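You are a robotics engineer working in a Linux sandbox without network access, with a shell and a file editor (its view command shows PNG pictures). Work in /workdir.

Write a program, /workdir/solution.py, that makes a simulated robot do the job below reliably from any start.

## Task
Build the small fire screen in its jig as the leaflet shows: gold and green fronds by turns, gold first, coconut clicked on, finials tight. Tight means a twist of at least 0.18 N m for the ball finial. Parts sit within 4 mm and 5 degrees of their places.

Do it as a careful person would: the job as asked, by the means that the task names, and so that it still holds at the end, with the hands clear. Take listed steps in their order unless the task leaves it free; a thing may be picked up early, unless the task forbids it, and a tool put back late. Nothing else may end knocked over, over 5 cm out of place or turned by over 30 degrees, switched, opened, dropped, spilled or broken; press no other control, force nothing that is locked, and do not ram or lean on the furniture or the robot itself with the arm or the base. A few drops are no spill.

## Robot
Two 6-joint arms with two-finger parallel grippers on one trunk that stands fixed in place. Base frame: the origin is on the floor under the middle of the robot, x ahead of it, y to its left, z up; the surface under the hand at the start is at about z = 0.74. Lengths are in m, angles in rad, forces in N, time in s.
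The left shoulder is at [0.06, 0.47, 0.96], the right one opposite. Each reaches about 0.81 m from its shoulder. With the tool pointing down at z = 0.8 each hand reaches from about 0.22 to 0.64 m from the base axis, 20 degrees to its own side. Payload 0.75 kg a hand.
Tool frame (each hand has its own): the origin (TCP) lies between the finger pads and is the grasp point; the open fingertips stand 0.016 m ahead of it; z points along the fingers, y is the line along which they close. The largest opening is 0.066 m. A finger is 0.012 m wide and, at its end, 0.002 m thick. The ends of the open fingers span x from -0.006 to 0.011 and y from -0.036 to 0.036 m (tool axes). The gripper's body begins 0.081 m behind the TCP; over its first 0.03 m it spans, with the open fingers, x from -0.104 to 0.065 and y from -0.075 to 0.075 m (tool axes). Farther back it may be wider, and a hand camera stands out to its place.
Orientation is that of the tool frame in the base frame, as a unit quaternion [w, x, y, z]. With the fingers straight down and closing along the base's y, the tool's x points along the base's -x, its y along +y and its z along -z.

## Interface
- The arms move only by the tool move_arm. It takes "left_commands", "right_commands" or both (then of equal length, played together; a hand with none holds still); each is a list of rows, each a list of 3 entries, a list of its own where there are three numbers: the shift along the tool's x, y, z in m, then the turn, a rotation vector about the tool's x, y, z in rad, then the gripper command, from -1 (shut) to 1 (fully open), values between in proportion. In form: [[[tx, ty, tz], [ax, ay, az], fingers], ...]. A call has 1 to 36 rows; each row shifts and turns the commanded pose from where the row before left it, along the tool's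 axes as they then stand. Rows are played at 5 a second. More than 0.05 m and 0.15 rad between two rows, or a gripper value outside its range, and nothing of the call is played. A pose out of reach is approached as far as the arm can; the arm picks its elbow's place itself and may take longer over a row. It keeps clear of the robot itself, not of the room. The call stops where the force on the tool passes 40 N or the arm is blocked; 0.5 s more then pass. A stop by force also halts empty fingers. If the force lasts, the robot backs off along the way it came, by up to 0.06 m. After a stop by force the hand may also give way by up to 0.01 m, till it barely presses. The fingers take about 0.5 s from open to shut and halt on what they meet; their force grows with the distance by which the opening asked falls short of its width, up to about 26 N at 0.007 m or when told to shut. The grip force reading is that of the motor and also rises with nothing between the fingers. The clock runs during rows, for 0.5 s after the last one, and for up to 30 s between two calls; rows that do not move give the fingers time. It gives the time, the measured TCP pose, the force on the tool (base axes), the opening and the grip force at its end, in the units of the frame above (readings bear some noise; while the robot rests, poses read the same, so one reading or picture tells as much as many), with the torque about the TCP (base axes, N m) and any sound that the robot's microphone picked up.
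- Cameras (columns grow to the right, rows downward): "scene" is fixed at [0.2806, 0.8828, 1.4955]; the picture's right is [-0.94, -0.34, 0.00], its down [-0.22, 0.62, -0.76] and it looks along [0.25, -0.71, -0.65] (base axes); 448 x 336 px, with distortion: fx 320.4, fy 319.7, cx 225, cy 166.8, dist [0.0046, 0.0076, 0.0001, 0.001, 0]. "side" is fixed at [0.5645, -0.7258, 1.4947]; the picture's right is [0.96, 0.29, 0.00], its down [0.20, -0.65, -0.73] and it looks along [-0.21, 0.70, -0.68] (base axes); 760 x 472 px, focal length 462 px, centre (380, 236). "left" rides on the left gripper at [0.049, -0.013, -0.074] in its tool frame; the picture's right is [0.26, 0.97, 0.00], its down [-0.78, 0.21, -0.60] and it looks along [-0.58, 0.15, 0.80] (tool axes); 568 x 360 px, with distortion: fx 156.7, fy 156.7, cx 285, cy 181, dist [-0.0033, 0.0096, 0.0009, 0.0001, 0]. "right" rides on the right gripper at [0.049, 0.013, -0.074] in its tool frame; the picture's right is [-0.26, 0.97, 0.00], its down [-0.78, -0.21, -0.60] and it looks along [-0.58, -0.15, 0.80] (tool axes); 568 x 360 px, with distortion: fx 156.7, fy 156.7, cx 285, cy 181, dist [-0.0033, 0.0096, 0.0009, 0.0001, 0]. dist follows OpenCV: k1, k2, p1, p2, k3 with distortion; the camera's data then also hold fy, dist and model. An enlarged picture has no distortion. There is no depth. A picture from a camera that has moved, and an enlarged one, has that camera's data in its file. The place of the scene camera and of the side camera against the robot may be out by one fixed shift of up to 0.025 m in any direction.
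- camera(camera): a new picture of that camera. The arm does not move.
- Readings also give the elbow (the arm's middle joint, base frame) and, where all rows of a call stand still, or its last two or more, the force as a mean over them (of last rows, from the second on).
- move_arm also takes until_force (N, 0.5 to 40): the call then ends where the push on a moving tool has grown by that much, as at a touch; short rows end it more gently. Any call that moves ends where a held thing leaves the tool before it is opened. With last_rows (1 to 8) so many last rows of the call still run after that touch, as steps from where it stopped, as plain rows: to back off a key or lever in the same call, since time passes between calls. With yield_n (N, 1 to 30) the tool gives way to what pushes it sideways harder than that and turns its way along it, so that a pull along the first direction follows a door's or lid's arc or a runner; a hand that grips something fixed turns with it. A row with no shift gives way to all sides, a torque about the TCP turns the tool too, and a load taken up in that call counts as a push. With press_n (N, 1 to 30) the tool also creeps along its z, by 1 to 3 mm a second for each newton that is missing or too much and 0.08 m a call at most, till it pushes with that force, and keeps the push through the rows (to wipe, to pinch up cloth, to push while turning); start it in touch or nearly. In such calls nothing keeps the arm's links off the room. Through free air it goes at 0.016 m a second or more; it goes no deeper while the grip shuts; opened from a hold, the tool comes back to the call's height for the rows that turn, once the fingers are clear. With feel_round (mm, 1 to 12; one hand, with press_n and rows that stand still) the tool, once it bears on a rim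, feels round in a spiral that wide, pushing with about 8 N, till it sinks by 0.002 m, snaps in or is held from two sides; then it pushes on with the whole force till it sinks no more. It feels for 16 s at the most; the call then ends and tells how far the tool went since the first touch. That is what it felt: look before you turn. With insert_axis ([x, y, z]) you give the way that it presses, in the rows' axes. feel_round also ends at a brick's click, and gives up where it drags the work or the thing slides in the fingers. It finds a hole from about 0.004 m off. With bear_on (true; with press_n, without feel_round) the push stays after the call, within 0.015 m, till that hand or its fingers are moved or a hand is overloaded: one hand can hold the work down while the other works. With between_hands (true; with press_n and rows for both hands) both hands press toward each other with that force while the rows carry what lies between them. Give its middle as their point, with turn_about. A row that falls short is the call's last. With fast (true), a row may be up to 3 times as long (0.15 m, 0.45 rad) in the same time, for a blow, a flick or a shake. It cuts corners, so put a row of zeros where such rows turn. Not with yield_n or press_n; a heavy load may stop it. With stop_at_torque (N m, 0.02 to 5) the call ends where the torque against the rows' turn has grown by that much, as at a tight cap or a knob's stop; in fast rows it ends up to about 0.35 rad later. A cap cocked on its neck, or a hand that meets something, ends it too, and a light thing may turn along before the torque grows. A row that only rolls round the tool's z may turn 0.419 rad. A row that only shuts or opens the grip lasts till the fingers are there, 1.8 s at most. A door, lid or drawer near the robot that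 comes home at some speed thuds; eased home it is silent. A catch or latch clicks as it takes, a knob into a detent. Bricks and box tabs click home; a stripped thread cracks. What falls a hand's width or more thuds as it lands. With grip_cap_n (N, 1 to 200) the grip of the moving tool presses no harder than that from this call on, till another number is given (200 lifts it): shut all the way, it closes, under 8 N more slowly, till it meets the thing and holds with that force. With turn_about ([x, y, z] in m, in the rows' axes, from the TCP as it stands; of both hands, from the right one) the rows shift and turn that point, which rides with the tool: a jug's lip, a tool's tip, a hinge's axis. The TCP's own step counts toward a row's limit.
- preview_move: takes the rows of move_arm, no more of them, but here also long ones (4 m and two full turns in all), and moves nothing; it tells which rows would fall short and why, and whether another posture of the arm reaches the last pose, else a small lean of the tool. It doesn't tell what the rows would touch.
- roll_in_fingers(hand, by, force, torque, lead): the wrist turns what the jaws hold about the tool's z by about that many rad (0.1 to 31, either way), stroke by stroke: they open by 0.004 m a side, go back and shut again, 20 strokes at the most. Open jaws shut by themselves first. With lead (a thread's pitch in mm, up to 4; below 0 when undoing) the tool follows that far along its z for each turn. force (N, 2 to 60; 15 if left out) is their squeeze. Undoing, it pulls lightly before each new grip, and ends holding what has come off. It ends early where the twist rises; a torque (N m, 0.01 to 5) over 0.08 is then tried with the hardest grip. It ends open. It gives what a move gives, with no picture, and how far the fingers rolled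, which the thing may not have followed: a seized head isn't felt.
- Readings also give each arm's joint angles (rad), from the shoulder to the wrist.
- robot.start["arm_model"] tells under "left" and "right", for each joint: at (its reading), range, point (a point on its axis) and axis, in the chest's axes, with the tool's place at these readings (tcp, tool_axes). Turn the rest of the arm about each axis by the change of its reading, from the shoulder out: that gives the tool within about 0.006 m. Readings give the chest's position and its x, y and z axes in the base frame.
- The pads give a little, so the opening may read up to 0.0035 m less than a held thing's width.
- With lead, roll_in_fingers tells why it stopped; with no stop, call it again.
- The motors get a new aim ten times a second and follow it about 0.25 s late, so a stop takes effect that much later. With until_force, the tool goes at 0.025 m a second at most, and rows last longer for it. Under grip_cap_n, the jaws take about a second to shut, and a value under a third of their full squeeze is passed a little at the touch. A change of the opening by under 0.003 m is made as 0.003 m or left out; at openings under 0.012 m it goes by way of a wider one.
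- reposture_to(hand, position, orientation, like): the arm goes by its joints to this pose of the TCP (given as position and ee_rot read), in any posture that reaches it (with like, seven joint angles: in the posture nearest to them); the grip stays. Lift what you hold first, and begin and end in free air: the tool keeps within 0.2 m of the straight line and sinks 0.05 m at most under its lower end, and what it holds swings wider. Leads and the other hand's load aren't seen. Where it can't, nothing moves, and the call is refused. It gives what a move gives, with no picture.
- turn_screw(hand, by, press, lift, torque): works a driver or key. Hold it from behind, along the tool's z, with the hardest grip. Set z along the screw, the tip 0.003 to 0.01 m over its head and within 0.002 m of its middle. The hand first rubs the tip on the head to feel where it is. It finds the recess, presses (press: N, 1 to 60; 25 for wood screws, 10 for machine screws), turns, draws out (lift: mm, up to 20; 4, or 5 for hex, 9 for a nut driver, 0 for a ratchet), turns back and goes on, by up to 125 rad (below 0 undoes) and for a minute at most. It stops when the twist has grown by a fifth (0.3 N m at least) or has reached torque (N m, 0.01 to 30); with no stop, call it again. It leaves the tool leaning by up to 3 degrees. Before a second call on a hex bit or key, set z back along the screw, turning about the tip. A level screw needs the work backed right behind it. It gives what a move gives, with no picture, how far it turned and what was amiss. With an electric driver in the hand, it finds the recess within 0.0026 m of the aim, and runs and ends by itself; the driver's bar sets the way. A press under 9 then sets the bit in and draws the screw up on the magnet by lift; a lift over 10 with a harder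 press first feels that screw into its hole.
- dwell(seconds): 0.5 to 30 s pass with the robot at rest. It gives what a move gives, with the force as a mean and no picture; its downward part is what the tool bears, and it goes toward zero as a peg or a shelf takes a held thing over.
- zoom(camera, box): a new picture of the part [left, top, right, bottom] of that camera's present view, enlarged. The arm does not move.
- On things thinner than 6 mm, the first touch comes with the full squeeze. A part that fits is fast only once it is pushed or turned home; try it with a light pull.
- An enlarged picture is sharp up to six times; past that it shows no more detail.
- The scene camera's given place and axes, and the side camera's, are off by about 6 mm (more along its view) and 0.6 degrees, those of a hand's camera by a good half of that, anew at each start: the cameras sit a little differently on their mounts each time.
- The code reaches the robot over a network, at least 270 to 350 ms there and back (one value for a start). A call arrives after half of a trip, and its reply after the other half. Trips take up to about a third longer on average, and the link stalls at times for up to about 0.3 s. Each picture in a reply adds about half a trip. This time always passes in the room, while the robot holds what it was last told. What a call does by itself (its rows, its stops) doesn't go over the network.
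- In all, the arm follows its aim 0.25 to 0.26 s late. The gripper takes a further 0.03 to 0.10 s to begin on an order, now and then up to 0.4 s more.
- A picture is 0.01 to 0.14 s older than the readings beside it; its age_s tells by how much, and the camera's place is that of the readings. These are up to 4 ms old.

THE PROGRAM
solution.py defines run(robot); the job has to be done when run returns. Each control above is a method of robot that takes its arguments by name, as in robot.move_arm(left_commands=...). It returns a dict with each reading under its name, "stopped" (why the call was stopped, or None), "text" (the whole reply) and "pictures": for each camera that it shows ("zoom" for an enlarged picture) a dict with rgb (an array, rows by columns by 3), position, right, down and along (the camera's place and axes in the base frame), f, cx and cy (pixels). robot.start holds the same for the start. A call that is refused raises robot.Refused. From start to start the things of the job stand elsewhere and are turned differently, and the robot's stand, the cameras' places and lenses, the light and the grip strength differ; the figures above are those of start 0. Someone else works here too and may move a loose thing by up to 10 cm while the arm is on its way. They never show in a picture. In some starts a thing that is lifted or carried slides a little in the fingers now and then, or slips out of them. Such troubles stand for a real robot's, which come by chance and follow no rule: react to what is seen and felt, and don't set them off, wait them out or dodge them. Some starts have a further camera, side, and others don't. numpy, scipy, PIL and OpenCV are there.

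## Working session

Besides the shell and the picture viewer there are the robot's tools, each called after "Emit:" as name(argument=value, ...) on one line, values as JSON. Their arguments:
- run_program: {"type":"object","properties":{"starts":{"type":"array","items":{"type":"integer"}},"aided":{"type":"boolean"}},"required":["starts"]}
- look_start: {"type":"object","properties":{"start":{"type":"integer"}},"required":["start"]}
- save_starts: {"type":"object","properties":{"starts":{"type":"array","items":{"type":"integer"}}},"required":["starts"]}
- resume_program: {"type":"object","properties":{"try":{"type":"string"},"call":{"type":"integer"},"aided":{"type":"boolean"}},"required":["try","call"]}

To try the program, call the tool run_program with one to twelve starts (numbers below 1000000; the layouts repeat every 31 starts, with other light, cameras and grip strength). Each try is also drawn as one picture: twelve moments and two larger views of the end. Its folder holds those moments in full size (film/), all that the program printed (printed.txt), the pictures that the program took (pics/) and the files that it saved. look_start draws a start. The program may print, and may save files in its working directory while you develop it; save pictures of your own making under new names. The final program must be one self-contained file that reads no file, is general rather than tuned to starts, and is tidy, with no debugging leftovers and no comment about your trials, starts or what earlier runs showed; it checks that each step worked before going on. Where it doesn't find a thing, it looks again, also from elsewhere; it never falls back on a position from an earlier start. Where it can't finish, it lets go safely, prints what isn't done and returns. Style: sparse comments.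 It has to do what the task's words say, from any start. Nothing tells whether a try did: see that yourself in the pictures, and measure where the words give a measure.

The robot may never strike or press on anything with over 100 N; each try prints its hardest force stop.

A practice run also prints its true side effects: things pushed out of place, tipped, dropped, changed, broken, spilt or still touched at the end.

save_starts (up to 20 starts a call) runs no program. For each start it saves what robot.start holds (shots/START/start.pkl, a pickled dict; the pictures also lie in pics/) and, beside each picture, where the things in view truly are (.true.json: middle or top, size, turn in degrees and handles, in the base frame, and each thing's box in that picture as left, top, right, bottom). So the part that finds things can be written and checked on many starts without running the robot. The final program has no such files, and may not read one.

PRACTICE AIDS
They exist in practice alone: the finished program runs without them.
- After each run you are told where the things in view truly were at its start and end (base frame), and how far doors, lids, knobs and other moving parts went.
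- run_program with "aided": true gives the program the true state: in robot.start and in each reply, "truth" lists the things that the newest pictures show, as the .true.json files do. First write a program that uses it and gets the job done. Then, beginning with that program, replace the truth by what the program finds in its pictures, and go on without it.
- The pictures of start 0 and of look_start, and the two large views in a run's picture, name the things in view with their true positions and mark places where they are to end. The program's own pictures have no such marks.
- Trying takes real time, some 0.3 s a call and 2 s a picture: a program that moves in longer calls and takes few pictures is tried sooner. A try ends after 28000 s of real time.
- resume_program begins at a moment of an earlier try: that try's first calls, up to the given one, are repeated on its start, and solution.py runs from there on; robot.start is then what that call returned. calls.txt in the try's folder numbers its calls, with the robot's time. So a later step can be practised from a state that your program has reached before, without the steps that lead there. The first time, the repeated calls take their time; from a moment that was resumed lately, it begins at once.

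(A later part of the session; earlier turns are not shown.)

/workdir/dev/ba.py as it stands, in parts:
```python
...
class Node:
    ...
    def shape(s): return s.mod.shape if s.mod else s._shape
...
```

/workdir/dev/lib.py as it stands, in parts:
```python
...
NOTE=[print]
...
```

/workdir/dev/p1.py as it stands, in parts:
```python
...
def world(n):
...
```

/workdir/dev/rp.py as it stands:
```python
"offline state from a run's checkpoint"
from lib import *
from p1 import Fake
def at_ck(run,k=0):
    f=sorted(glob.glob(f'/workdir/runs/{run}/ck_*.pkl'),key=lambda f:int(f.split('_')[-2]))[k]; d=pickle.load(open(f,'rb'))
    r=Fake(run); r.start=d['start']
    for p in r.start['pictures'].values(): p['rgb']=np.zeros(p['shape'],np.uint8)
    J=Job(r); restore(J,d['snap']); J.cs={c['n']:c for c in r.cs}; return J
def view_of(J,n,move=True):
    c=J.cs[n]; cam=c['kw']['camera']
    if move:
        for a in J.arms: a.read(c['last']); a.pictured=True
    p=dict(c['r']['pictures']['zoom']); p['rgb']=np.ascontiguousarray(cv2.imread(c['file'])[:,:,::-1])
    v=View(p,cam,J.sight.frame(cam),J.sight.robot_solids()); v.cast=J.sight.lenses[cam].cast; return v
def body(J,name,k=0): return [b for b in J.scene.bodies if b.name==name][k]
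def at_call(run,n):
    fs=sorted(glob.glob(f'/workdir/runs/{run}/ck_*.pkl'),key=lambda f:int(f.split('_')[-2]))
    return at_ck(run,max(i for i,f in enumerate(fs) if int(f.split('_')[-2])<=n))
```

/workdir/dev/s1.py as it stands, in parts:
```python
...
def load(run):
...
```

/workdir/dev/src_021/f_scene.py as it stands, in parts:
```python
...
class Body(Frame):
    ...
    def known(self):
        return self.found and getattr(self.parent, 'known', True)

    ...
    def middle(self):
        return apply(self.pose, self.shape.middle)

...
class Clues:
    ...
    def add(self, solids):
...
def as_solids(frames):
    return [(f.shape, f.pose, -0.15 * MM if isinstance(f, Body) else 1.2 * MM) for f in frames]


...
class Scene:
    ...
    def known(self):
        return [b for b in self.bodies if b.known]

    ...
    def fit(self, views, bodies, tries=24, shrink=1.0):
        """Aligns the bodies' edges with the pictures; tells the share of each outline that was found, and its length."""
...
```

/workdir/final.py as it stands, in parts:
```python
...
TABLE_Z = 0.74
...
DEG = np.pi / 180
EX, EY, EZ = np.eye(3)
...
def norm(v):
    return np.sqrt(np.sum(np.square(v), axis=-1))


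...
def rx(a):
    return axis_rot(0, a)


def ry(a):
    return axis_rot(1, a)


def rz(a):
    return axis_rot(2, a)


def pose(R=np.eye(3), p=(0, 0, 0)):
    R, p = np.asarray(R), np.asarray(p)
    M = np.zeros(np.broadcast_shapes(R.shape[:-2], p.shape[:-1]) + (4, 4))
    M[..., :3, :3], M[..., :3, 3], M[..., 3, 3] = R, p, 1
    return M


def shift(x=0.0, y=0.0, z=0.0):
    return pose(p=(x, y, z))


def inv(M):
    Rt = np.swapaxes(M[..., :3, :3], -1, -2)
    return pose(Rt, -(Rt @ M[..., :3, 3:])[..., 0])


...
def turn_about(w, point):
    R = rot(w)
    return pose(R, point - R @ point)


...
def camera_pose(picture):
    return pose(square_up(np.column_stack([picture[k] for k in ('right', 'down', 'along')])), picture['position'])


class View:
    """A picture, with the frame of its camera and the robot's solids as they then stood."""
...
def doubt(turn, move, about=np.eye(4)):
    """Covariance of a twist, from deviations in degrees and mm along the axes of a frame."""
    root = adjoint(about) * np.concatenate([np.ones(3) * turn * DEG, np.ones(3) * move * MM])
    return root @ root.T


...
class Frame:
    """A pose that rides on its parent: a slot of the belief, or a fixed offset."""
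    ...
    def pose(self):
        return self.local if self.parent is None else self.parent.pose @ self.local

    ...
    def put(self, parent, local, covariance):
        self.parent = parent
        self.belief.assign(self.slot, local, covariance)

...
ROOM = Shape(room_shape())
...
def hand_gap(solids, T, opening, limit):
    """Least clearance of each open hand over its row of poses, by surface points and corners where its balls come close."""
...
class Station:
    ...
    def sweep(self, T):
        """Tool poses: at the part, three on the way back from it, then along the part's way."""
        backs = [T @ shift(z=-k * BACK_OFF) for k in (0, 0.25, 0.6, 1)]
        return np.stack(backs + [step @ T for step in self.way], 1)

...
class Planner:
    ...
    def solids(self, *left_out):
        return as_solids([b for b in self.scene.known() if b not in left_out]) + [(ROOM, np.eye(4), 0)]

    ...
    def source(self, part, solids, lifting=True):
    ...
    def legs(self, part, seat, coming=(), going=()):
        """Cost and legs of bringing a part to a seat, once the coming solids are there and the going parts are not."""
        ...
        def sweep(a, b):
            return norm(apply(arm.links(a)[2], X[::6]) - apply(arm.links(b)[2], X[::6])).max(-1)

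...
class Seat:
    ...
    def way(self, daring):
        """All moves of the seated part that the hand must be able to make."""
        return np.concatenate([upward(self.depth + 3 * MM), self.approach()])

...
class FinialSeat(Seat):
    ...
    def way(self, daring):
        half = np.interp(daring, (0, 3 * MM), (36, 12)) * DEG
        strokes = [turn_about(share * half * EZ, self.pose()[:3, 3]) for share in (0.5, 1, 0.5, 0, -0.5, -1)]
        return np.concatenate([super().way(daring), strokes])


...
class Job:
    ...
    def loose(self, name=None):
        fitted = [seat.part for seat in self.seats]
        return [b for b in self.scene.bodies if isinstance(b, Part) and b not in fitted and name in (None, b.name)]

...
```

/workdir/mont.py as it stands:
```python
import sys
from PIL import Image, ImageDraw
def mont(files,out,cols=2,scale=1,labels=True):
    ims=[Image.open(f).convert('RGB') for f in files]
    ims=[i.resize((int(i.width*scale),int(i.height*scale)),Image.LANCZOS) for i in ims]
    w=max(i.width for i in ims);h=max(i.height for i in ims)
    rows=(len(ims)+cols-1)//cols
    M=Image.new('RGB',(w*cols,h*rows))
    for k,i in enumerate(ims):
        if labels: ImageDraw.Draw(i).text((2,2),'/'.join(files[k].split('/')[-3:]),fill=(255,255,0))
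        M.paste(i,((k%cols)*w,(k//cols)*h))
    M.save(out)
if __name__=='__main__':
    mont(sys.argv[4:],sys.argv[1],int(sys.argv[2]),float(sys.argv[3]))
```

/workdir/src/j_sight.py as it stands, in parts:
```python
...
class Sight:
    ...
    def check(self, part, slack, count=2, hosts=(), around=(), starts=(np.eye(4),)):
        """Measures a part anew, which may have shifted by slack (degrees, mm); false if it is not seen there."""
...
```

View /workdir/v/a.png

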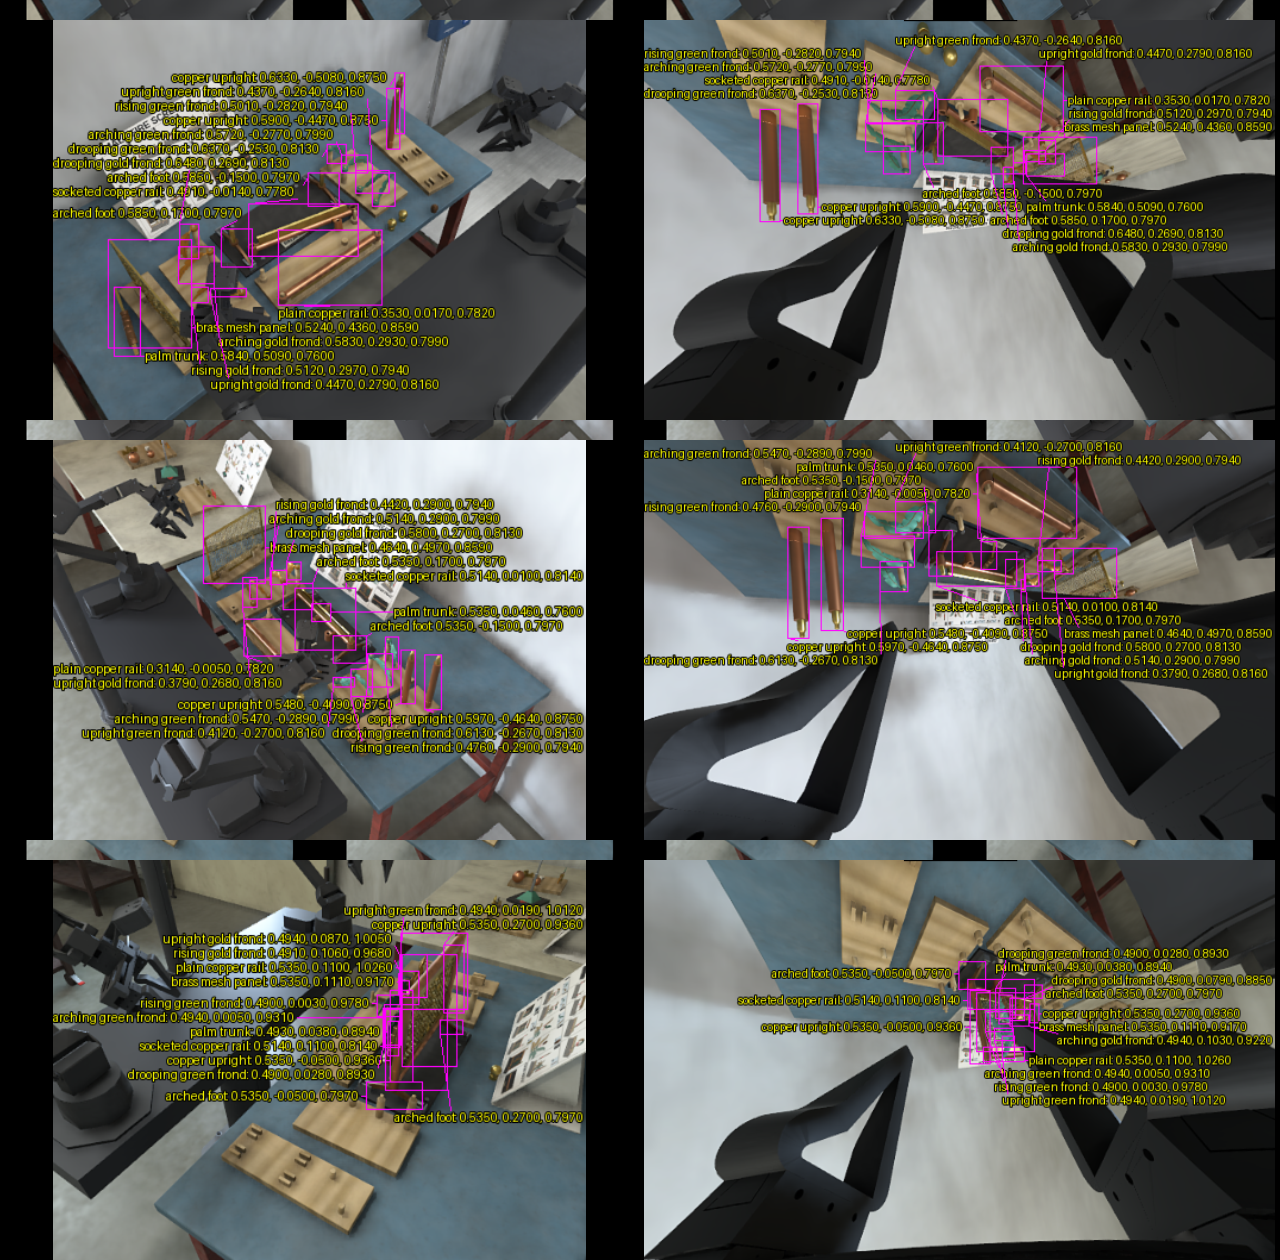

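View /workdir/v/b.png

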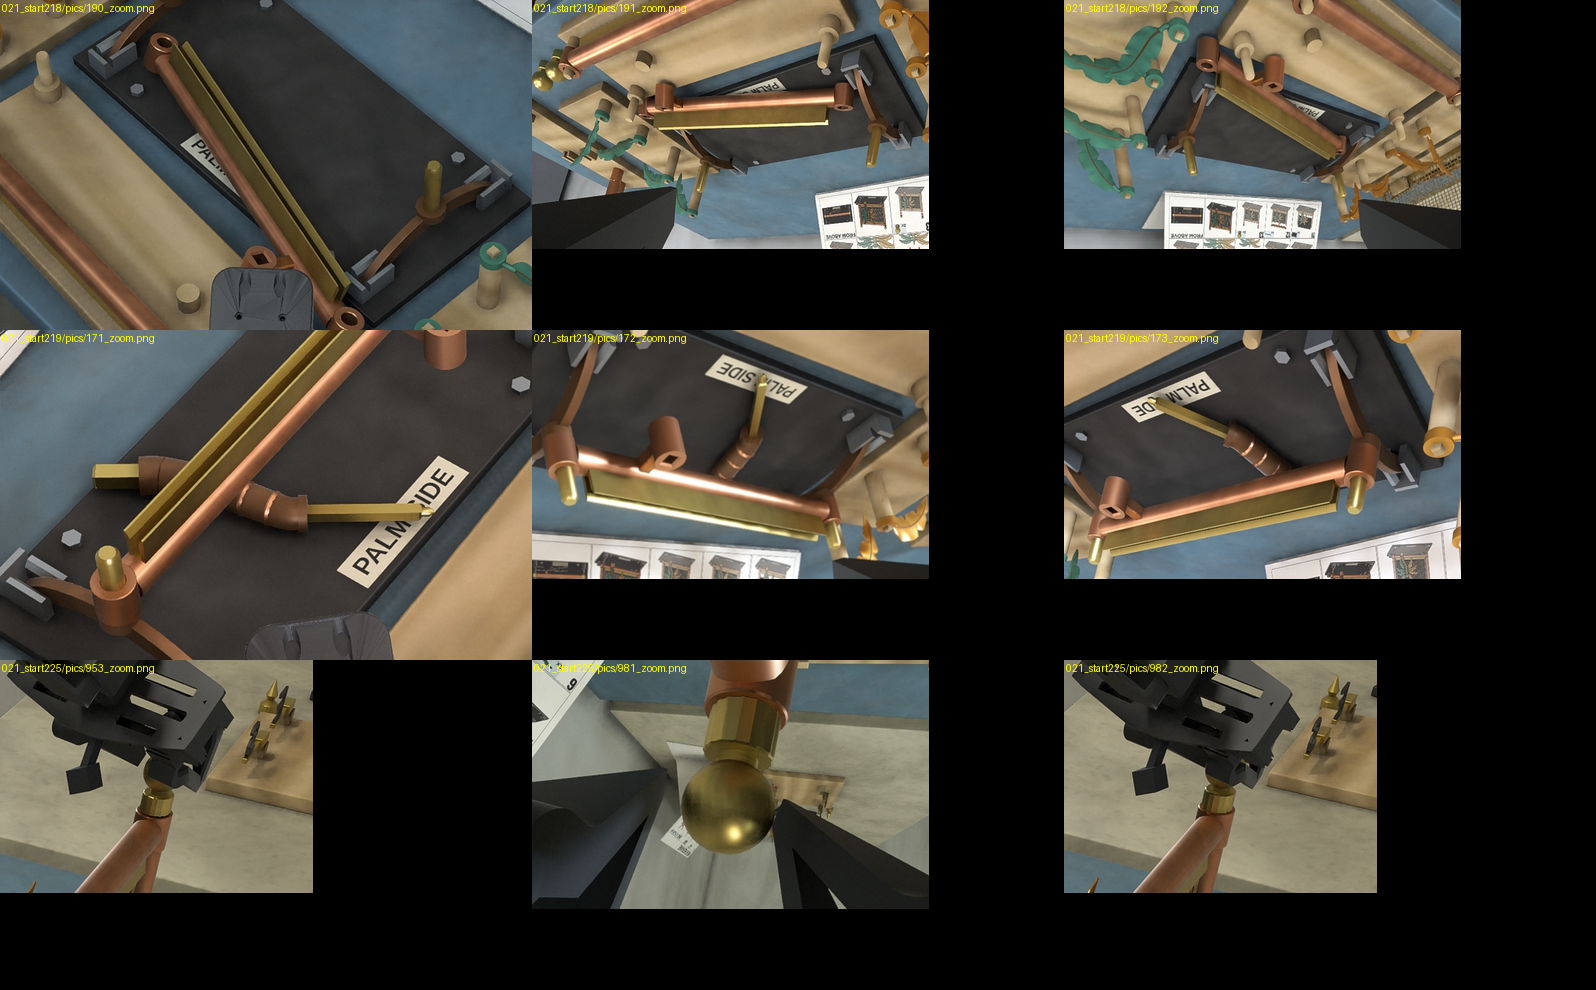

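```bash
cd /workdir; cat dev/p1.py | head -40; cat dev/why.py | head -40; sed -n 1,175p src/f_scene.py; awk '$1>=730 && $1<=830 {printf "%s:%s ", $1, substr($4,1,1)}' runs/021_start225/calls.txt; cat runs/021_start218/pics/190_zoom.json
```

```text
"planner dry run on surveyed worlds"
from lib import *
class Fake:
    class Refused(Exception): pass
    def __init__(s,run):
        s.cs=calls(run); s.start=s.cs[0]['r']; s.k=0
        for c,p in s.start['pictures'].items(): p['rgb']=cv2.imread(f'/workdir/runs/{run}/pics/000_{c}.png') if os.path.exists(f'/workdir/runs/{run}/pics/000_{c}.png') else np.zeros({'scene':(336,448,3),'side':(472,760,3)}.get(c,(360,568,3)))
def world(n):
    f=f'/workdir/ck/w{n}.pkl'; r=Fake(f'007_start{n}'); J=Job(r); S=J.scene
    if os.path.exists(f):
        restore(J,pickle.load(open(f,'rb'))); c=S.bodies[-1]
        if not c.found: c.put(S.ground,S.jig.pose@shift(-.25,-.36),doubt(1,1)); c.found=True
        return J
    V=[]
    for c in r.cs[1:19]:
        if 'left_position' in c['r']:
            if len(V)>=10: break
            for a in J.arms: a.read(c['r'])
        if 'file' in c:
            p=dict(c['r']['pictures']['zoom']); p['rgb']=np.ascontiguousarray(cv2.imread(c['file'])[:,:,::-1]); n=c['kw']['camera']
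            for a in J.arms: a.pictured=True
            V.append(View(p,n,J.sight.frame(n),J.sight.robot_solids()))
    V.sort(key=lambda v:v.camera not in J.sight.hands)
    J.motion.sweep=lambda *a:0; J.sight.tour=lambda:V; J.sight.search=lambda part,clues:(setattr(part,'found',False),part.put(S.ground,np.eye(4),0),S.find(part,clues,.5,60))
    NOTE[0]=lambda *a:0; J.sight.survey()
    for b in S.bodies:
        if getattr(b,'stands',0): b.put(S.ground,shift(*b.middle[:2],TABLE_Z),doubt(1,1))
    for a in J.arms: a.q=a.solve(lookouts(a.side)[-1],1)
    pickle.dump(snapshot(J),open(f,'wb')); restore(J,snapshot(J)); return J
def dry(J,only=None):
    out=[]; S=J.scene; cost=[0]; legs0=J.planner.legs
    def legs(*a,**k): r=legs0(*a,**k); r[1] and setattr(r[1][0],'total',r[0]); return r
    J.planner.legs=legs
    def carry(part,seat,legs):
        txt.append(f'{legs[0].total:.0f}'+''.join(l.arm.name[0].upper()+{'fit':'','lay down':'_','hand over':'>','keep':'k'}[l.kind] for l in legs))
        if legs[0].kind=='lay down': part.put(S.ground,legs[0].target,doubt(.1,.1)); part.laying_cost+=3; return
        for a in J.arms: a.held=None
        if legs[-1].kind=='keep':
            a=legs[-1].arm; setq(a,legs[-1].q_from); a.held,a.grip=part,legs[-1].grip; part.put(a.tool,inv(a.grip.pose),doubt(.1,.1)); return
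        if seat.name=='panel': txt[-1]+=f'lean{tilt_of(legs[-1].target)/DEG:.0f}'
from rp import *
NOTE[0]=print
def why(J,part,firm=True):
    P=J.planner; src=P.source(part,P.solids(part)); G=src.grips
    print('hub',part.pose[:3,3].round(3),'axis',part.pose[:3,2].round(2),'mid',part.middle.round(3),'way',src.way[-1][:3,3].round(3))
    g=np.flatnonzero(np.isfinite(src.cost[:,0])&(G.firm&(norm(G.point[:,:2])<.015) if firm else ~G.firm)); print(len(g),'grips in reach, firm',firm)
    if not len(g): return
    S=src.sweep(part.pose@G.pose[g]); w=G.width[g]+.007
    names=[x for x in J.scene.known() if x is not part and norm(x.middle-part.middle)<.4]
    C=np.array([hand_gap(as_solids([x]),S,w,.011) for x in names]+[hand_gap([(ROOM,np.eye(4),0)],S,w,.011)])
    for k in np.argsort(-C.min(0))[:3]: print(' ',G.arm[g[k]],round(G.width[g[k]]*1e3),(G.point[g[k]]*1e3).round(),S[k,0,:3,2].round(2),round(src.cost[g[k],0],1),{(names[i].name if i<len(names) else 'table'):round(float(C[i,k]*1e3),1) for i in range(len(C)) if C[i,k]<.005})
CASES=(('019_start180',90,'rising gold frond'),('019_start180',383,'rising gold frond'),('019_start180',403,'rising gold frond'),('019_start177',274,'drooping green frond'),('019_start177',306,'drooping green frond'),('019_start177',322,'drooping green frond'),('018_start134',100,None))
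def case(k):
    run,n,name=CASES[k]; J=at_call(run,n); return J,body(J,name) if name else [b for b in J.loose() if b.cocks and b.parent is J.scene.ground][0]
if __name__=='__main__':
  for k in range(len(CASES)):
    J,part=case(k); print(CASES[k][:2],J.next_seat().name); why(J,part); why(J,part,False)
# ---------------------------------------------------------------- the scene

WORKSPACE = np.array([(0.15, -0.85), (0.9, 0.9)])
TAKEN = MESH + 1
AROUND = range(0, 360, 20)
Hold = namedtuple('Hold', 'frame width azimuths depths cost firm', defaults=(0, True))


def colour_votes():
    """How much a pixel's label speaks for a material; the second half is for pixels that a known thing accounts for."""
    votes = 2 * np.eye(TAKEN) - 1
    votes[:, OTHER], votes[OTHER], votes[MESH] = -0.3, 0, -0.1
    for a, b, vote in [(COPPER, BRONZE, 0.9), (BRASS, GOLD, 0.6), (BRASS, WOOD, -0.6), (DARK, ROBOT, 0.5),
                       (DARK, STEEL, 0.5), (STEEL, ROBOT, 0.5), (MESH, BRASS, 1), (WHITE, DARK, 0), (WHITE, STEEL, 0.7)]:
        votes[a, b] = votes[b, a] = vote
    return np.hstack([votes, np.minimum(votes, -0.1)]).astype(np.float32)


VOTES = colour_votes()
SHOWN_AS = (((VOTES[:, :TAKEN] > 0) | (np.arange(TAKEN) == WHITE)[:, None]) @ 2 ** np.arange(TAKEN)).astype(np.uint16)


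class Body(Frame):
    """A thing in the room; fixtures stand flat on the table and face the robot."""

    def __init__(self, belief, name, shape):
        super().__init__(belief, None, belief.add(np.eye(4), 0), shape=shape)
        self.name, self.found, self.wobble = name, False, doubt((0, 0, 0.02), (0.1, 0.1, 0))
        self.dots, self.hull = shape.surface(60)[0], shape.corners[ConvexHull(shape.corners).vertices]

    @property
    def known(self):
        return self.found and getattr(self.parent, 'known', True)

    @property
    def middle(self):
        return apply(self.pose, self.shape.middle)

    def resting_poses(self, rng, count):
        return pose(rz(rng.uniform(-0.7, 0.7, count)), TABLE_Z * EZ)

    def sinking(self, M):
        """How deep these poses would put the body into the table."""
        return np.maximum(TABLE_Z - 2 * MM - M[..., 2, 3] - (M[..., 2, :3] @ self.hull.T).min(-1), 0)

    def looseness(self):
        """Deviations of a first guess at the pose, in degrees and mm along the base axes."""
        return np.array([0, 0, 2.5]), np.array([6, 6, 0])


class Part(Body):
    """A loose thing, with the places where it may be held."""

    def __init__(self, belief, name, shape, weight=0, holds=(), stands=False):
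        super().__init__(belief, name, shape)
        self.stands, self.cocks, self.sunk, self.shunned, self.last_rest = stands, 'frond' in name, 0.0, [], None
        self.laying_cost = {'foot': 2, 'trunk': 2, 'finial': 2, 'coconut': 2, 'upright': 12, 'plain rail': 30}.get(name, np.inf)
        X = shape.middle + shape.half * np.random.default_rng(0).uniform(-1, 1, (8000, 3))
        self.weight, self.holds, self.balance = weight, holds, X[shape.distance(X, MM) < 0.3 * MM].mean(0)

    @cached_property
    def cover(self):
        return Cover(self.shape, lambda X: 9 * MM if self.shape.half[2] > 0.1 < self.shape.half[0] else 3 * MM)

    @cached_property
    def grasps(self):
        """Tool poses in the part's frame: all ways of coming at each hold."""
        tables = []
        for frame, width, azimuths, depths, cost, firm in self.holds:
            pitches = pose(ry(np.arange(0, 360, 12 if azimuths is AROUND else 6 if len(azimuths) > 2 else 3) * DEG))
            for depth in depths:
                G = (frame @ pose(rz(np.array(azimuths) * DEG)))[:, None] @ pitches @ shift(-3 * MM, 0, -depth * MM)
                G = G.reshape(-1, 4, 4)
                same = np.ones(len(G))
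                tables.append(Rows(pose=G, width=same * width * MM, point=np.outer(same, frame[:3, 3]),
                                   cost=same * (cost + 0.04 * abs(depth - depths[0])), firm=np.full(len(G), firm)))
        return Rows.join(tables)

    def lead(self, grip, angle):
        """A tilt that lets the hub of a frond held by its blade run ahead upward, so that it does not lock on its post."""
        lever = grip.point * (1, 1, 0)
        return turn_about(self.cocks * (norm(lever) > 0.015) * angle * cross(EZ, unit(lever)), 4 * MM * EZ)

    def resting_poses(self, rng, count):
        faces = ConvexHull(self.shape.corners - self.balance).equations
        down = faces[:, :3]
        down = down[(-faces[:, 3:] * down @ down.T + faces[:, 3]).max(1) < 0.1 * MM]
        down = down[rng.integers(len(down), size=count)]
        R = rz(rng.uniform(-np.pi, np.pi, count)) @ ry(np.arctan2(norm(down[:, :2]), -down[:, 2]))
        R = R @ rz(-np.arctan2(down[:, 1], down[:, 0]))
        height = TABLE_Z + rng.choice([0, 0, 9, 18], count) * MM - (R[:, 2] @ self.shape.corners.T).min(1)
        return pose(R, height[:, None] * EZ)

    def turned_over(self, M):
        """Standing and lying poses about the middle of this one; colours alone hardly tell them apart in a small part."""
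        middle, turns = apply(M, self.shape.middle), [np.eye(3), *rz(np.arange(12) * np.pi / 6) @ ry(85 * DEG)]
        return [shift(*middle[:2], TABLE_Z)] + [pose(R, middle) @ pose(p=-self.shape.middle) for R in turns]

    def rests_well(self, M):
        return M[:, 2, 2] > 0.99 if self.stands else np.abs(M[:, 2, 2]) < 0.7

    def looseness(self):
        return np.array([4, 4, 5]), np.array([3, 3, 3])


class Clues:
    """The colour labels of a view, marked where known things hide or account for them."""

    def __init__(self, view, solids):
        self.view, self.C = view, view.frame.pose
        self.depth, self.labels = np.full(view.labels[::3, ::3].shape, np.inf), view.labels.copy()
        self.add(solids)

    def add(self, solids):
        rays = self.view.rays(np.indices(self.depth.shape)[::-1].reshape(2, -1).T * 3 + 1.0) @ self.C[:3, :3].T
        depth, material, _ = (v.reshape(self.depth.shape) for v in first_hits(solids, self.C[:3, 3], rays))
        self.depth = np.minimum(self.depth, depth)
        alike = SHOWN_AS[material]
        for axis in (0, 1):
            alike = alike.repeat(3, axis)
            alike = alike | np.roll(alike, 2, axis) | np.roll(alike, -2, axis)
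        rows, columns = self.labels.shape
        taken = (alike[:rows, :columns] >> self.view.labels) & 1 > 0
        self.labels[taken] = self.view.labels[taken] + TAKEN

    def votes(self, X, materials, table):
        local = apply(inv(self.C).astype(np.float32), X)
        uv = self.view.project(local)
        u, v = np.clip(uv + 0.5, 0, self.view.size - 1).astype(int).T
        shown = self.view.inside(uv) & (norm(local) < self.depth[v // 3, u // 3] + 8 * MM)
        return table[materials, self.labels[v, u]] * shown

    def agreement(self, M, X, materials, table=VOTES):
        """The mean vote on these points of a body, for each of its poses."""
        X = apply(M, X).reshape(-1, 3).astype(np.float32)
        return self.votes(X, np.tile(materials, len(M)), table).reshape(len(M), -1).mean(1)

    def sightings(self, material, heights, rng):
        """Points at these heights that random free pixels of this colour may show."""
        v, u = np.nonzero((VOTES[material] > 0.55)[self.labels])
        if len(u) == 0:
            return np.zeros((len(heights), 3))
        i = rng.integers(len(u), size=len(heights))
        rays = self.view.rays(np.stack([u[i], v[i]], -1)) @ self.C[:3, :3].T
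        return self.C[:3, 3] + rays * (heights[:, None] - self.C[2, 3]) / np.minimum(rays[:, 2:], -1e-3)


def in_workspace(X):
    return ((X[..., :2] > WORKSPACE[0]) & (X[..., :2] < WORKSPACE[1])).all(-1)


def as_solids(frames):
    return [(f.shape, f.pose, -0.15 * MM if isinstance(f, Body) else 1.2 * MM) for f in frames]


def table_pixels(view):
    C, uv = view.frame.pose, np.indices(view.size // 5).reshape(2, -1).T * 5
    rays = view.rays(uv) @ C[:3, :3].T
    X = C[:3, 3] + rays * (TABLE_Z - C[2, 3]) / np.minimum(rays[:, 2:], -1e-3)
    free = np.isinf(first_hits(as_solids(view.robot), C[:3, 3], rays)[0])
    u, v = uv[free & (np.abs(X[:, :2] - (0.5, 0)) < (0.2, 0.55)).all(1)].T
    return view.rgb[v, u]


class Scene:
    def __init__(self):
        self.belief, self.bodies, self.rng = Belief(), [], np.random.default_rng(0)
        self.ground = Frame(self.belief, None, offset=np.eye(4))

    def known(self):
        return [b for b in self.bodies if b.known]

    def family(self, body):
        return [body] + [k for b in self.bodies if b.parent is body and b.found for k in self.family(b)]

730:z 731:z 732:m 733:m 734:z 735:z 736:m 737:m 738:z 739:z 740:z 741:z 742:z 743:m 744:z 745:z 746:m 747:m 748:m 749:m 750:m 751:m 752:z 753:z 754:m 755:z 756:z 757:z 758:m 759:m 760:z 761:z 762:m 763:m 764:m 765:z 766:z 767:m 768:m 769:z 770:z 771:m 772:m 773:m 774:z 775:z 776:z 777:m 778:z 779:z 780:z 781:z 782:z 783:z 784:z 785:z 786:z 787:m 788:z 789:z 790:m 791:m 792:m 793:m 794:z 795:z 796:m 797:z 798:z 799:m 800:m 801:z 802:z 803:m 804:m 805:z 806:z 807:m 808:m 809:m 810:z 811:z 812:m 813:m 814:m 815:m 816:m 817:m 818:m 819:m 820:m 821:m 822:m 823:m 824:m 825:m 826:m 827:m 828:m 829:m 830:m {"position": [-0.0811, -0.7658, 1.9752], "right": [0.7285, -0.685, 0.0], "down":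 [-0.5465, -0.5812, -0.603], "along": [0.4131, 0.4393, -0.7977], "f": 2672.3, "cx": 489.9, "cy": 297.8, "age_s": 0.097}
```

```bash
cd /workdir; rm -f v/*; python mont.py v/a.png 8 0.33 $(ls runs/021_start225/pics/*.png | tail -56 | head -48)
```

```text
(no output)
```

View /workdir/v/a.png

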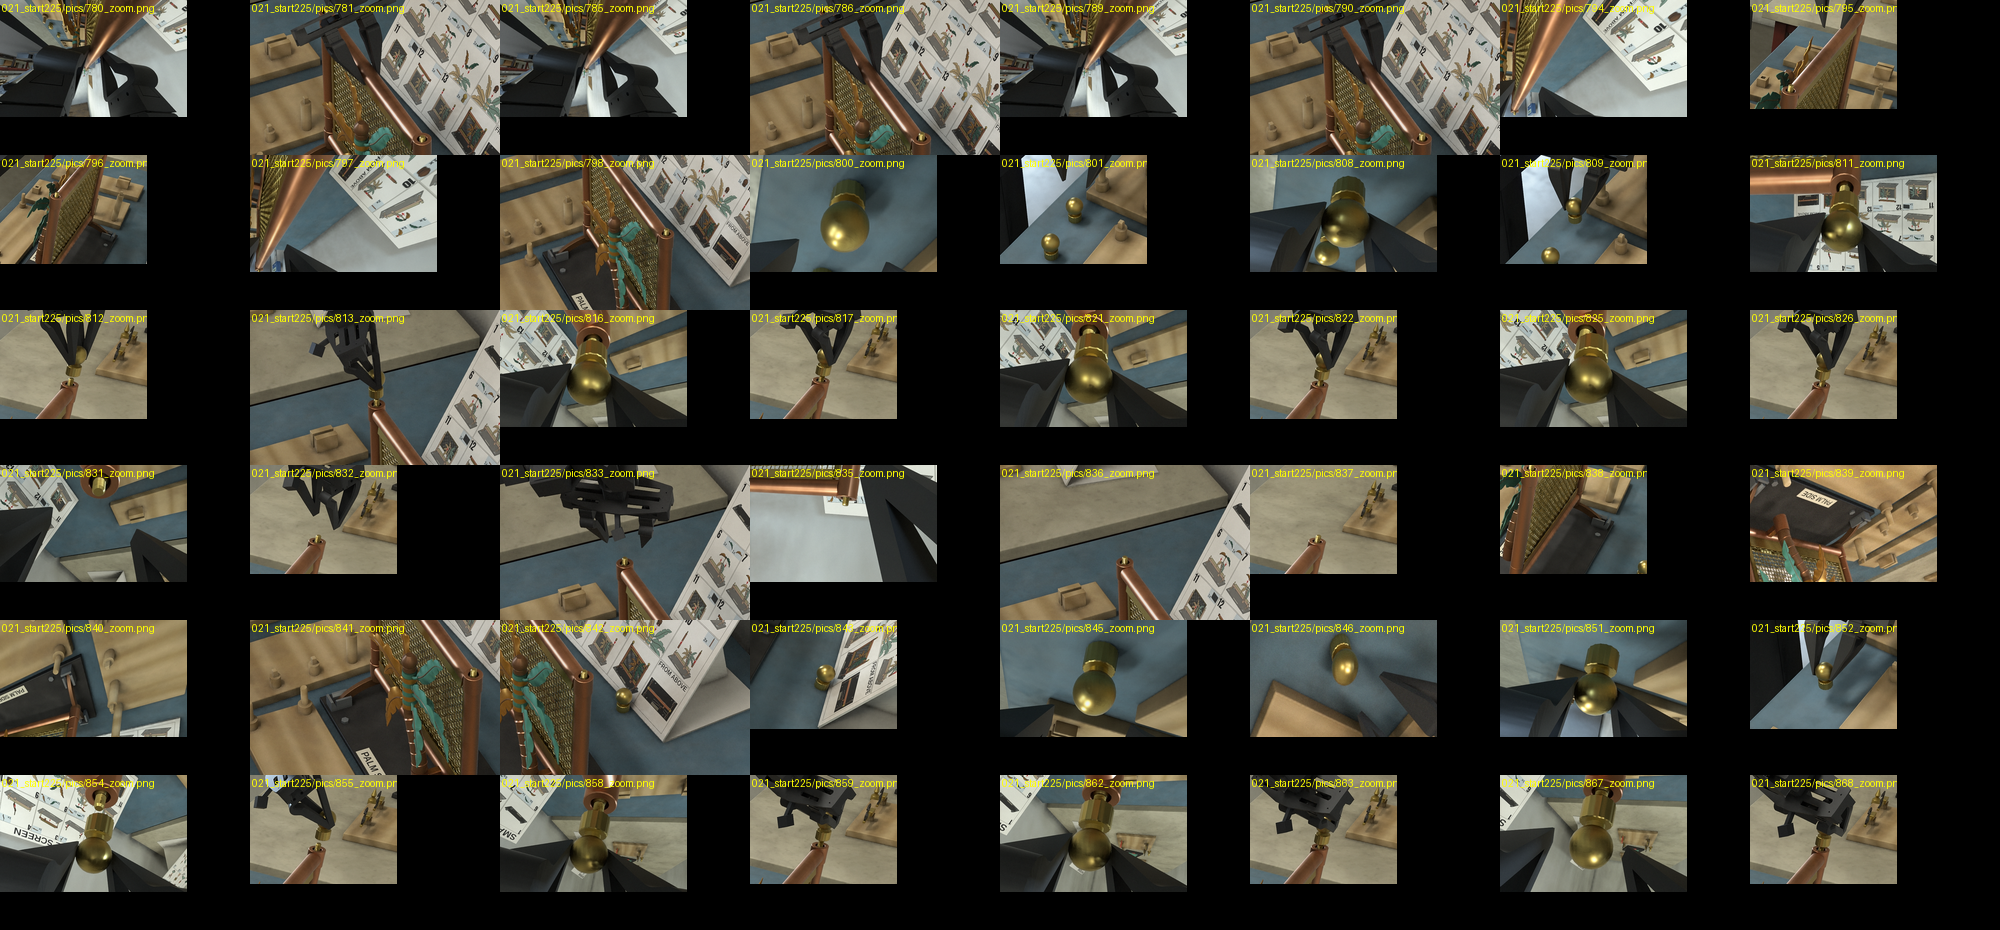

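```bash
cd /workdir; rm -f v/*; python mont.py v/a.png 5 0.68 runs/021_start225/pics/{816,821,825,858,862,817,822,826,859,863}_zoom.png; for d in runs/020_* runs/019_*; do n=${d##*start}; p=${d:6:2}; ./lv $p $n 700 2000 150 | awk -v n=$n '/plan finial/{f=1; s=""} f&&/misfit/{s=s" "$3$4","$5","$6} f&&/stroke/{print n, s, "|", $0; f=0}' | sed 's/{.*}//' | cut -c1-130; done
```

```text
190  [7.60.32,1.07],[-0.4 | 929 stroke 108  25.0 32.9 0.07 False 4
190  [7.690.44,0.75],[-0.5 | 1153 stroke 54  25.0 33.3 0.06 False 4
194  [7.770.87,0.59],[1. | 765 stroke 120  25.2 21.2 0.05 False 4
194  [6.830.06,1.21],[-0.1 | 953 stroke 78  25.2 20.6 0.12 False 4
195  [7.230.02,0.54],[-0.1 | 793 stroke 84  25.0 32.5 0.04 False 4
198  [7.320.85,1.1],[1.9 | 757 stroke 120  24.9 33.0 0.06 False 4
198  [7.0.14,0.3],[-0.2 | 912 stroke 72  24.9 33.2 0.11 False 4
199  [9.261.2,0.61],[-2.9 [9.261.2,0.61],[-2.9 [9.760.5,1.86],[-1.3 [9.760.5,1.86],[-1.3 [8.470.23,1.52],[-0.1 | 822 stroke 120  2
199  [7.030.21,0.41],[0.4 | 974 stroke 78  24.9 33.0 0.11 False 4
200  [7.510.23,1.14],[-0.2 | 943 stroke 108  25.0 33.4 0.09 False 4
200  [9.540.62,1.19],[-0.6 [9.540.62,1.19],[-0.6 [8.120.73,1.17],[-0.4 | 1135 stroke 90  25.0 32.9 0.06 False 4
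202  [7.690.24,0.49],[-0.6 | 725 stroke 120  24.7 29.3 0.03 False 4
202  [7.660.11,0.39],[-0.2 | 876 stroke 72  24.0 29.1 0.09 False 4
203  [8.691.15,0.81],[0.5 | 817 stroke 120  24.8 30.3 0.11 False 4
203  [0.660.46,1.09],[-0.5 | 1168 stroke 66  24.4 29.8 0.02 False 4
203  [7.70.52,1.11],[-0.4 | 1313 stroke 78  24.8 29.6 0.11 False 4
204  [7.560.66,0.97],[0.3 | 757 stroke 120  25.1 30.2 0.06 False 4
204  [7.040.08,0.47],[0.1 | 955 stroke 84  25.7 29.9 0.09 False 4
209  [7.370.17,0.91],[-0.3 | 752 stroke 120  24.2 31.8 0.1 False 4
209  [6.980.26,0.64],[0.5 | 891 stroke 102  25.1 31.9 0.11 False 4
215  [7.370.15,1.83],[-0.4 | 739 stroke 120  23.3 32.7 0.08 False 4
215  [6.720.15,0.36],[0.1 | 879 stroke 108  24.1 32.7 0.12 False 4
176  [7.350.04,0.65],[0. | 876 stroke 90  25.0 32.9 0.09 False 4
176  [0.613.07,1.08],[-2.9 | 1034 stroke 54  22.1 33.4 0.25 False 4
176  [3.912.75,1.04],[-4.4 | 1401 stroke 0  23.9 32.5 -0.07 False 4
179  [7.50.25,0.31],[-0.1 | 731 stroke 120  25.0 33.0 0.05 False 4
179  [7.610.35,0.77],[-0.1 | 893 stroke 84  25.0 33.3 0.11 False 4
181  [7.590.55,0.53],[-0.6 | 771 stroke 120  24.9 32.8 0.08 False 4
181  [7.991.28,1.15],[-0.7 | 914 stroke 114  25.2 33.5 0.09 False 4
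182  [8.430.11,0.72],[-0.1 | 768 stroke 120  25.6 32.9 0.07 False 4
182  [7.540.56,1.83],[-0.5 | 916 stroke 78  23.8 32.6 0.07 False 4
183  [7.370.2,0.75],[-0.5 | 834 stroke 120  24.8 32.7 0.07 False 4
185  [8.630.13,0.35],[-0.2 | 769 stroke 120  25.2 22.3 0.09 False 4
185  [1.460.63,0.56],[-0.9 | 1116 stroke 102  22.6 21.9 0.31 False 4
185  [6.750.24,0.85],[-0.2 | 1276 stroke 78  25.0 22.2 0.05 False 4
187  [7.320.5,0.91],[-0.8 | 774 stroke 108  24.8 32.7 0.09 False 4
187  [7.160.19,0.82],[-0.1 | 939 stroke 96  24.5 32.6 0.14 False 4
```

View /workdir/v/a.png

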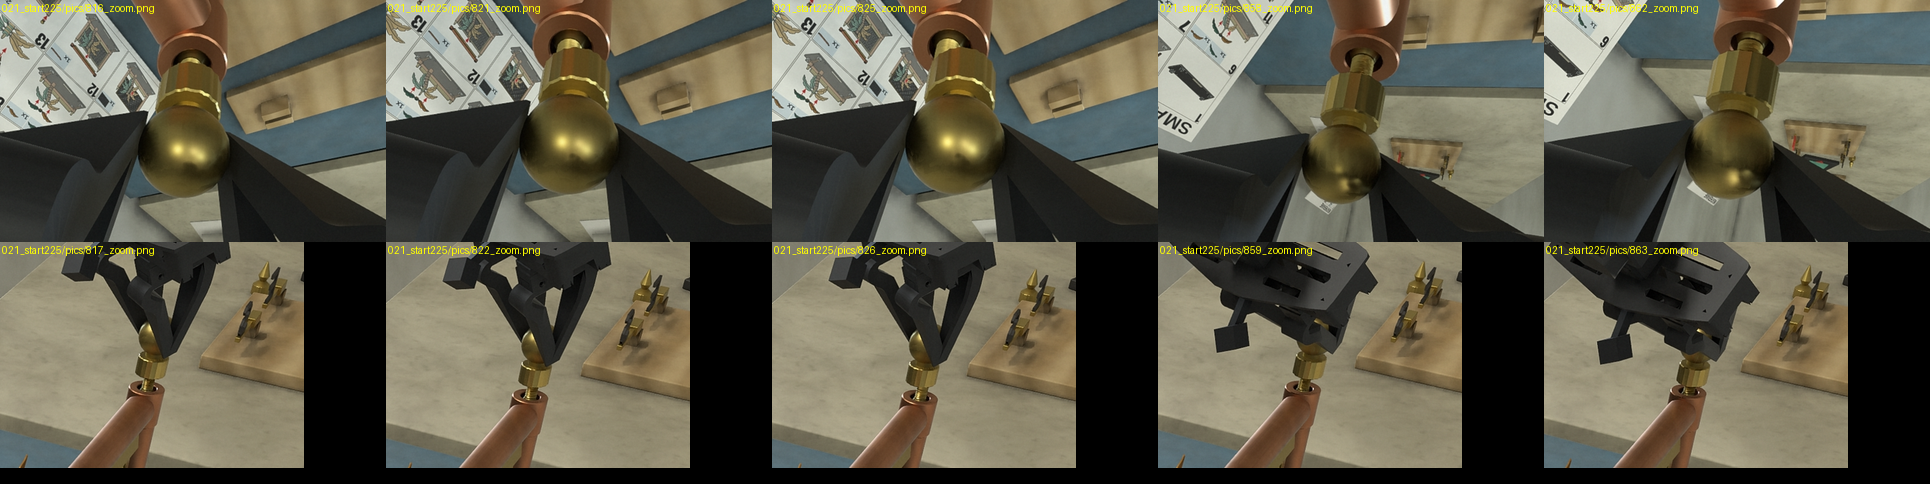

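```bash
cd /workdir; sed -n 176,270p src/f_scene.py; cat > dev/c21.py <<'EOF'
"scenes of batch 021"
from rp import *
import json
NOTE[0]=lambda *a:0
def fitted(J,n):
    for seat in J.seats[:n]:
        part=J.loose(seat.name)[0]; h=seat.hosts[0].part; part.put(h,inv(h.pose)@seat.pose(),doubt(.1,.1)); part.found=True; seat.part=part
    J.jig_clear=True
def seen(J,run,pics,part,M):
    V=[]
    for n in pics:
        p=json.load(open(f'/workdir/runs/{run}/pics/{n}_zoom.json')); p['rgb']=np.ascontiguousarray(cv2.imread(f'/workdir/runs/{run}/pics/{n}_zoom.png')[:,:,::-1])
        v=View(p,'x',Frame(J.scene.belief,None,J.scene.belief.add(camera_pose(p),doubt(.6,14))),[]); V.append(v)
    J.scene.fit(V,[J.scene.jig]+[s.part for s in J.seats if s.part],150); J.scene.fit(V,[J.scene.jig],30)
    part.put(J.scene.ground,M,doubt(6,4,shift(*part.balance))); print(J.scene.fit(V,[part],40)[part],part.middle.round(3),part.pose[:3,2].round(2))
def by_middle(part,R,m): return pose(R,np.array(m))@pose(p=-part.shape.middle)
def c218():
    J=world(32); fitted(J,2); part=body(J,'socketed rail')
    R=rz(-11*DEG)@part.pose[:3,:3]
    part.put(J.scene.ground,by_middle(part,R@rx(-2*DEG)@ry(3*DEG),(0.491,-0.014,0.778)),0); return J,part,J.seats[2]
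def c219():
    J=world(33); part=body(J,'trunk'); fitted(J,3)
    part.put(J.scene.ground,shift(.058,.049,-.001)@turn_about(4*DEG*EZ,part.middle)@part.pose,0); return J,part,J.seats[3]
def c225():
    J=world(39); fitted(J,18); part=J.loose('finial')[0]
    p=json.load(open('/workdir/runs/021_start225/pics/843_zoom.json')); c,a=np.array(p['position']),np.array(p['along'])
    im=cv2.imread('/workdir/runs/021_start225/pics/843_zoom.png'); a=a+np.array(p['right'])*(im.shape[1]/2-p['cx'])/p['f']+np.array(p['down'])*(im.shape[0]/2-p['cy'])/p['f']
    X=c+a*(0.76-c[2])/a[2]; part.put(J.scene.ground,shift(*X[:2],TABLE_Z),0); return J,part,J.seats[18]
def why(J,part,seat):
    P=J.planner; src=P.source(part,P.solids(part)); G=src.grips
    print('mid',part.middle.round(3),'way',src.way[-1][:3,3].round(3))
    g=np.flatnonzero(np.isfinite(src.cost[:,0])); print(len(g),'grips in reach')
    if not len(g): return
    S=src.sweep(part.pose@G.pose[g]); w=G.width[g]+.007
    names=[x for x in J.scene.known() if x is not part and norm(x.middle-part.middle)<.4]
    C=np.array([hand_gap(as_solids([x]),S,w,.011) for x in names]+[hand_gap([(ROOM,np.eye(4),0)],S,w,.011)])
    print((C.min(0)>0).sum(),'clear')
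    for k in np.argsort(-C.min(0))[:4]:
        c=src.cost[g[k],0]; src.check(g[k:k+1],np.array([0]))
        print(' ',G.arm[g[k]],round(G.width[g[k]]*1e3),(G.point[g[k]]*1e3).round(),S[k,0,:3,2].round(2),round(c,1),round(src.cost[g[k],0],1),{(names[i].name if i<len(names) else 'table'):round(float(C[i,k]*1e3),1) for i in range(len(C)) if C[i,k]<.005})
if __name__=='__main__':
    for c in (c218,c219,c225):
        J,part,seat=c(); print(c.__name__); why(J,part,seat); J.planner.daring=.003; NOTE[0]=print; J.planner.legs(part,seat); NOTE[0]=lambda *a:0
EOF
cd dev; timeout 200 python c21.py 2>&1 | cut -c1-220 | tail -40
```

```text
    def edges(self, view, bodies, most=150):
        """For each body in view, its visible edge points and its twist against the camera per error."""
        solids = [(b.shape, b.pose, -0.15 * MM) for b in bodies]
        solids += as_solids([f for f in self.known() + view.robot if f not in bodies])
        p, camera = visible_points(view, view.frame.pose, solids, range(len(bodies)), 4, most), view.frame.rates()
        return [(b, p[p.solid == k], b.rates() - camera) for k, b in enumerate(bodies) if np.sum(p.solid == k) > 2]

    def fit(self, views, bodies, tries=24, shrink=1.0):
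        """Aligns the bodies' edges with the pictures; tells the share of each outline that was found, and its length."""
        belief, start, modes = self.belief, self.belief.values, None
        widest, matches = np.inf, {b: (0.0, 0.0) for b in bodies}
        while widest > 6:
            seen = [(view, *e) for view in views for e in self.edges(view, bodies)]
            if not seen:
                belief.values = start
                return matches
            if modes is None:
                modes = belief.modes(np.concatenate([rates for *_, rates in seen]))
                z = np.zeros(modes.shape[1])
            widest = 0
            for view, _, p, rates in seen:
                p.J = p.rate @ (rates @ modes)
                reach = 2.5 * shrink * np.percentile(norm(p.J), 80)
                p.offset, p.score, p.noise = edge_candidates(view, p, np.hypot(reach, 3 + 2 * np.median(p.noise)))
                widest = max(widest, reach)
            p = Rows.join([p for _, _, p, _ in seen])
            data = p.J, p.offset + (p.J @ z)[:, None], p.score, p.weight, p.noise
            if shrink == 1:
                z = search(*data, self.rng, tries)
            z, H, like = climb(*data, z[None], [min(0.04, 0.25 * shrink) * k * norm(p.J) for k in (2, 1, 0.5, 0)])
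            belief.nudge(start, modes @ z)
            shrink /= 4
        belief.P += modes @ (np.linalg.inv(H) - np.eye(len(z))) @ modes.T
        for k, body in enumerate(bodies):
            rim = (p.solid == k) & p.rim
            if rim.any():
                matches[body] = np.average(like[rim] > 0.1, weights=p.span[rim]), p.span[rim].sum()
        self.last = seen, like  #dev
        return matches

    def guesses(self, body, clues, count=3):
        """The poses of a body, with what rides on it, that best agree with the colours seen."""
        rng, home = self.rng, inv(body.pose)
        samples = [(k, *k.shape.surface(80 if k is body else 80 // len(self.family(body)))) for k in self.family(body)]
        points = np.concatenate([apply(home @ k.pose, X) for k, X, _ in samples])
        materials = np.concatenate([m for *_, m in samples])
        table = np.where(VOTES[materials].max(0) > 0.8, np.maximum(VOTES, 0), VOTES)

        def merit(M):
            votes = sum(c.agreement(M, points, materials, table) for c in clues)
            return votes - 50 * body.sinking(M) - 9 * ~in_workspace(M[:, :3, 3])

        M = body.resting_poses(rng, 3000).repeat(8, 0)
        pick, source = rng.integers(len(points), size=len(M)), rng.integers(len(clues), size=len(M))
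        X = (M[:, :3, :3] @ points[pick, :, None])[..., 0] + M[:, :3, 3]
        spots = X.copy()
        for k, material in itertools.product(range(len(clues)), set(materials)):
            i = (source == k) & (materials[pick] == material)
            spots[i] = clues[k].sightings(material, X[i, 2], rng)
        M[:, :2, 3] += (spots - X)[:, :2]
        chance = np.maximum(sum(c.votes(spots, materials[pick], table) for c in clues) * in_workspace(spots), 0.01) ** 3
        M = M[rng.choice(len(M), 1500, replace=False, p=chance / chance.sum())]
        score, (turn, move) = merit(M), body.looseness()
        for keep, step in zip(np.geomspace(60, 8, 14).astype(int), np.geomspace(2, 0.25, 14)):
            best = np.argsort(-score)[:keep]
            M, score, n = M[best], score[best], 240 // keep
            middle = apply(M, body.shape.middle[None])
            R = Rotation.from_rotvec(rng.normal(size=(keep * n, 3)) * turn * DEG * step).as_matrix().reshape(keep, n, 3, 3)
            trial = pose(R, middle + rng.normal(size=(keep, n, 3)) * move * MM * step) @ pose(p=-middle) @ M[:, None]
            s = merit(trial.reshape(-1, 4, 4)).reshape(keep, n)
            better = s.max(1) > score
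            M[better], score[better] = trial[np.arange(keep), s.argmax(1)][better], s.max(1)[better]
            X = apply(M, points[::8])
            twins = norm(X[:, None] - X).mean(-1) < 0.15 * body.shape.reach
            score[(twins & (score > score[:, None])).any(1)] = -np.inf
        self.scores = [(round(float(score[i]), 1), (M[i, :3, 3] * 1e3).astype(int).tolist()) for i in np.argsort(-score)[:count]]  #dev
        return [(M[i], score[i]) for i in np.argsort(-score)[:count] if score[i] > max(0, 0.6 * score.max())]

    def try_pose(self, body, M, views):
        """Fits a body from a guess; returns how well it matches and the belief that would follow."""
        state, (turn, move) = self.belief.state(), body.looseness()
        covariance = doubt(turn, move, pose(M[:3, :3].T, body.shape.middle))
        body.put(self.ground, M, covariance)
        share, length = overall(self.fit(views, self.family(body), 40))
        if not self.known():
            self.belief.retract(body.slot, M, covariance)
        outcome = share - 20 * body.sinking(body.pose), length, self.belief.state()
        self.belief.restore(state)
        return outcome

    def find(self, body, clues, least, shortest, hunches=()):
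        small, count = body.shape.reach < 0.03, 6 if isinstance(body, Part) else 2
        poses, trials = [M for M, _ in self.guesses(body, clues, count)] + list(hunches), []
        for M in body.turned_over(poses[0]) + poses[:2] if poses and small else poses:
            trials.append(self.try_pose(body, M, [c.view for c in clues]))
Traceback (most recent call last):
  File "/workdir/dev/c21.py", line 43, in <module>
    J,part,seat=c(); print(c.__name__); why(J,part,seat); J.planner.daring=.003; NOTE[0]=print; J.planner.legs(part,seat); NOTE[0]=lambda *a:0
                ~^^
  File "/workdir/dev/c21.py", line 18, in c218
    J=world(32); fitted(J,2); part=body(J,'socketed rail')
      ^^^^^
NameError: name 'world' is not defined. Did you mean: 'Hold'?
```

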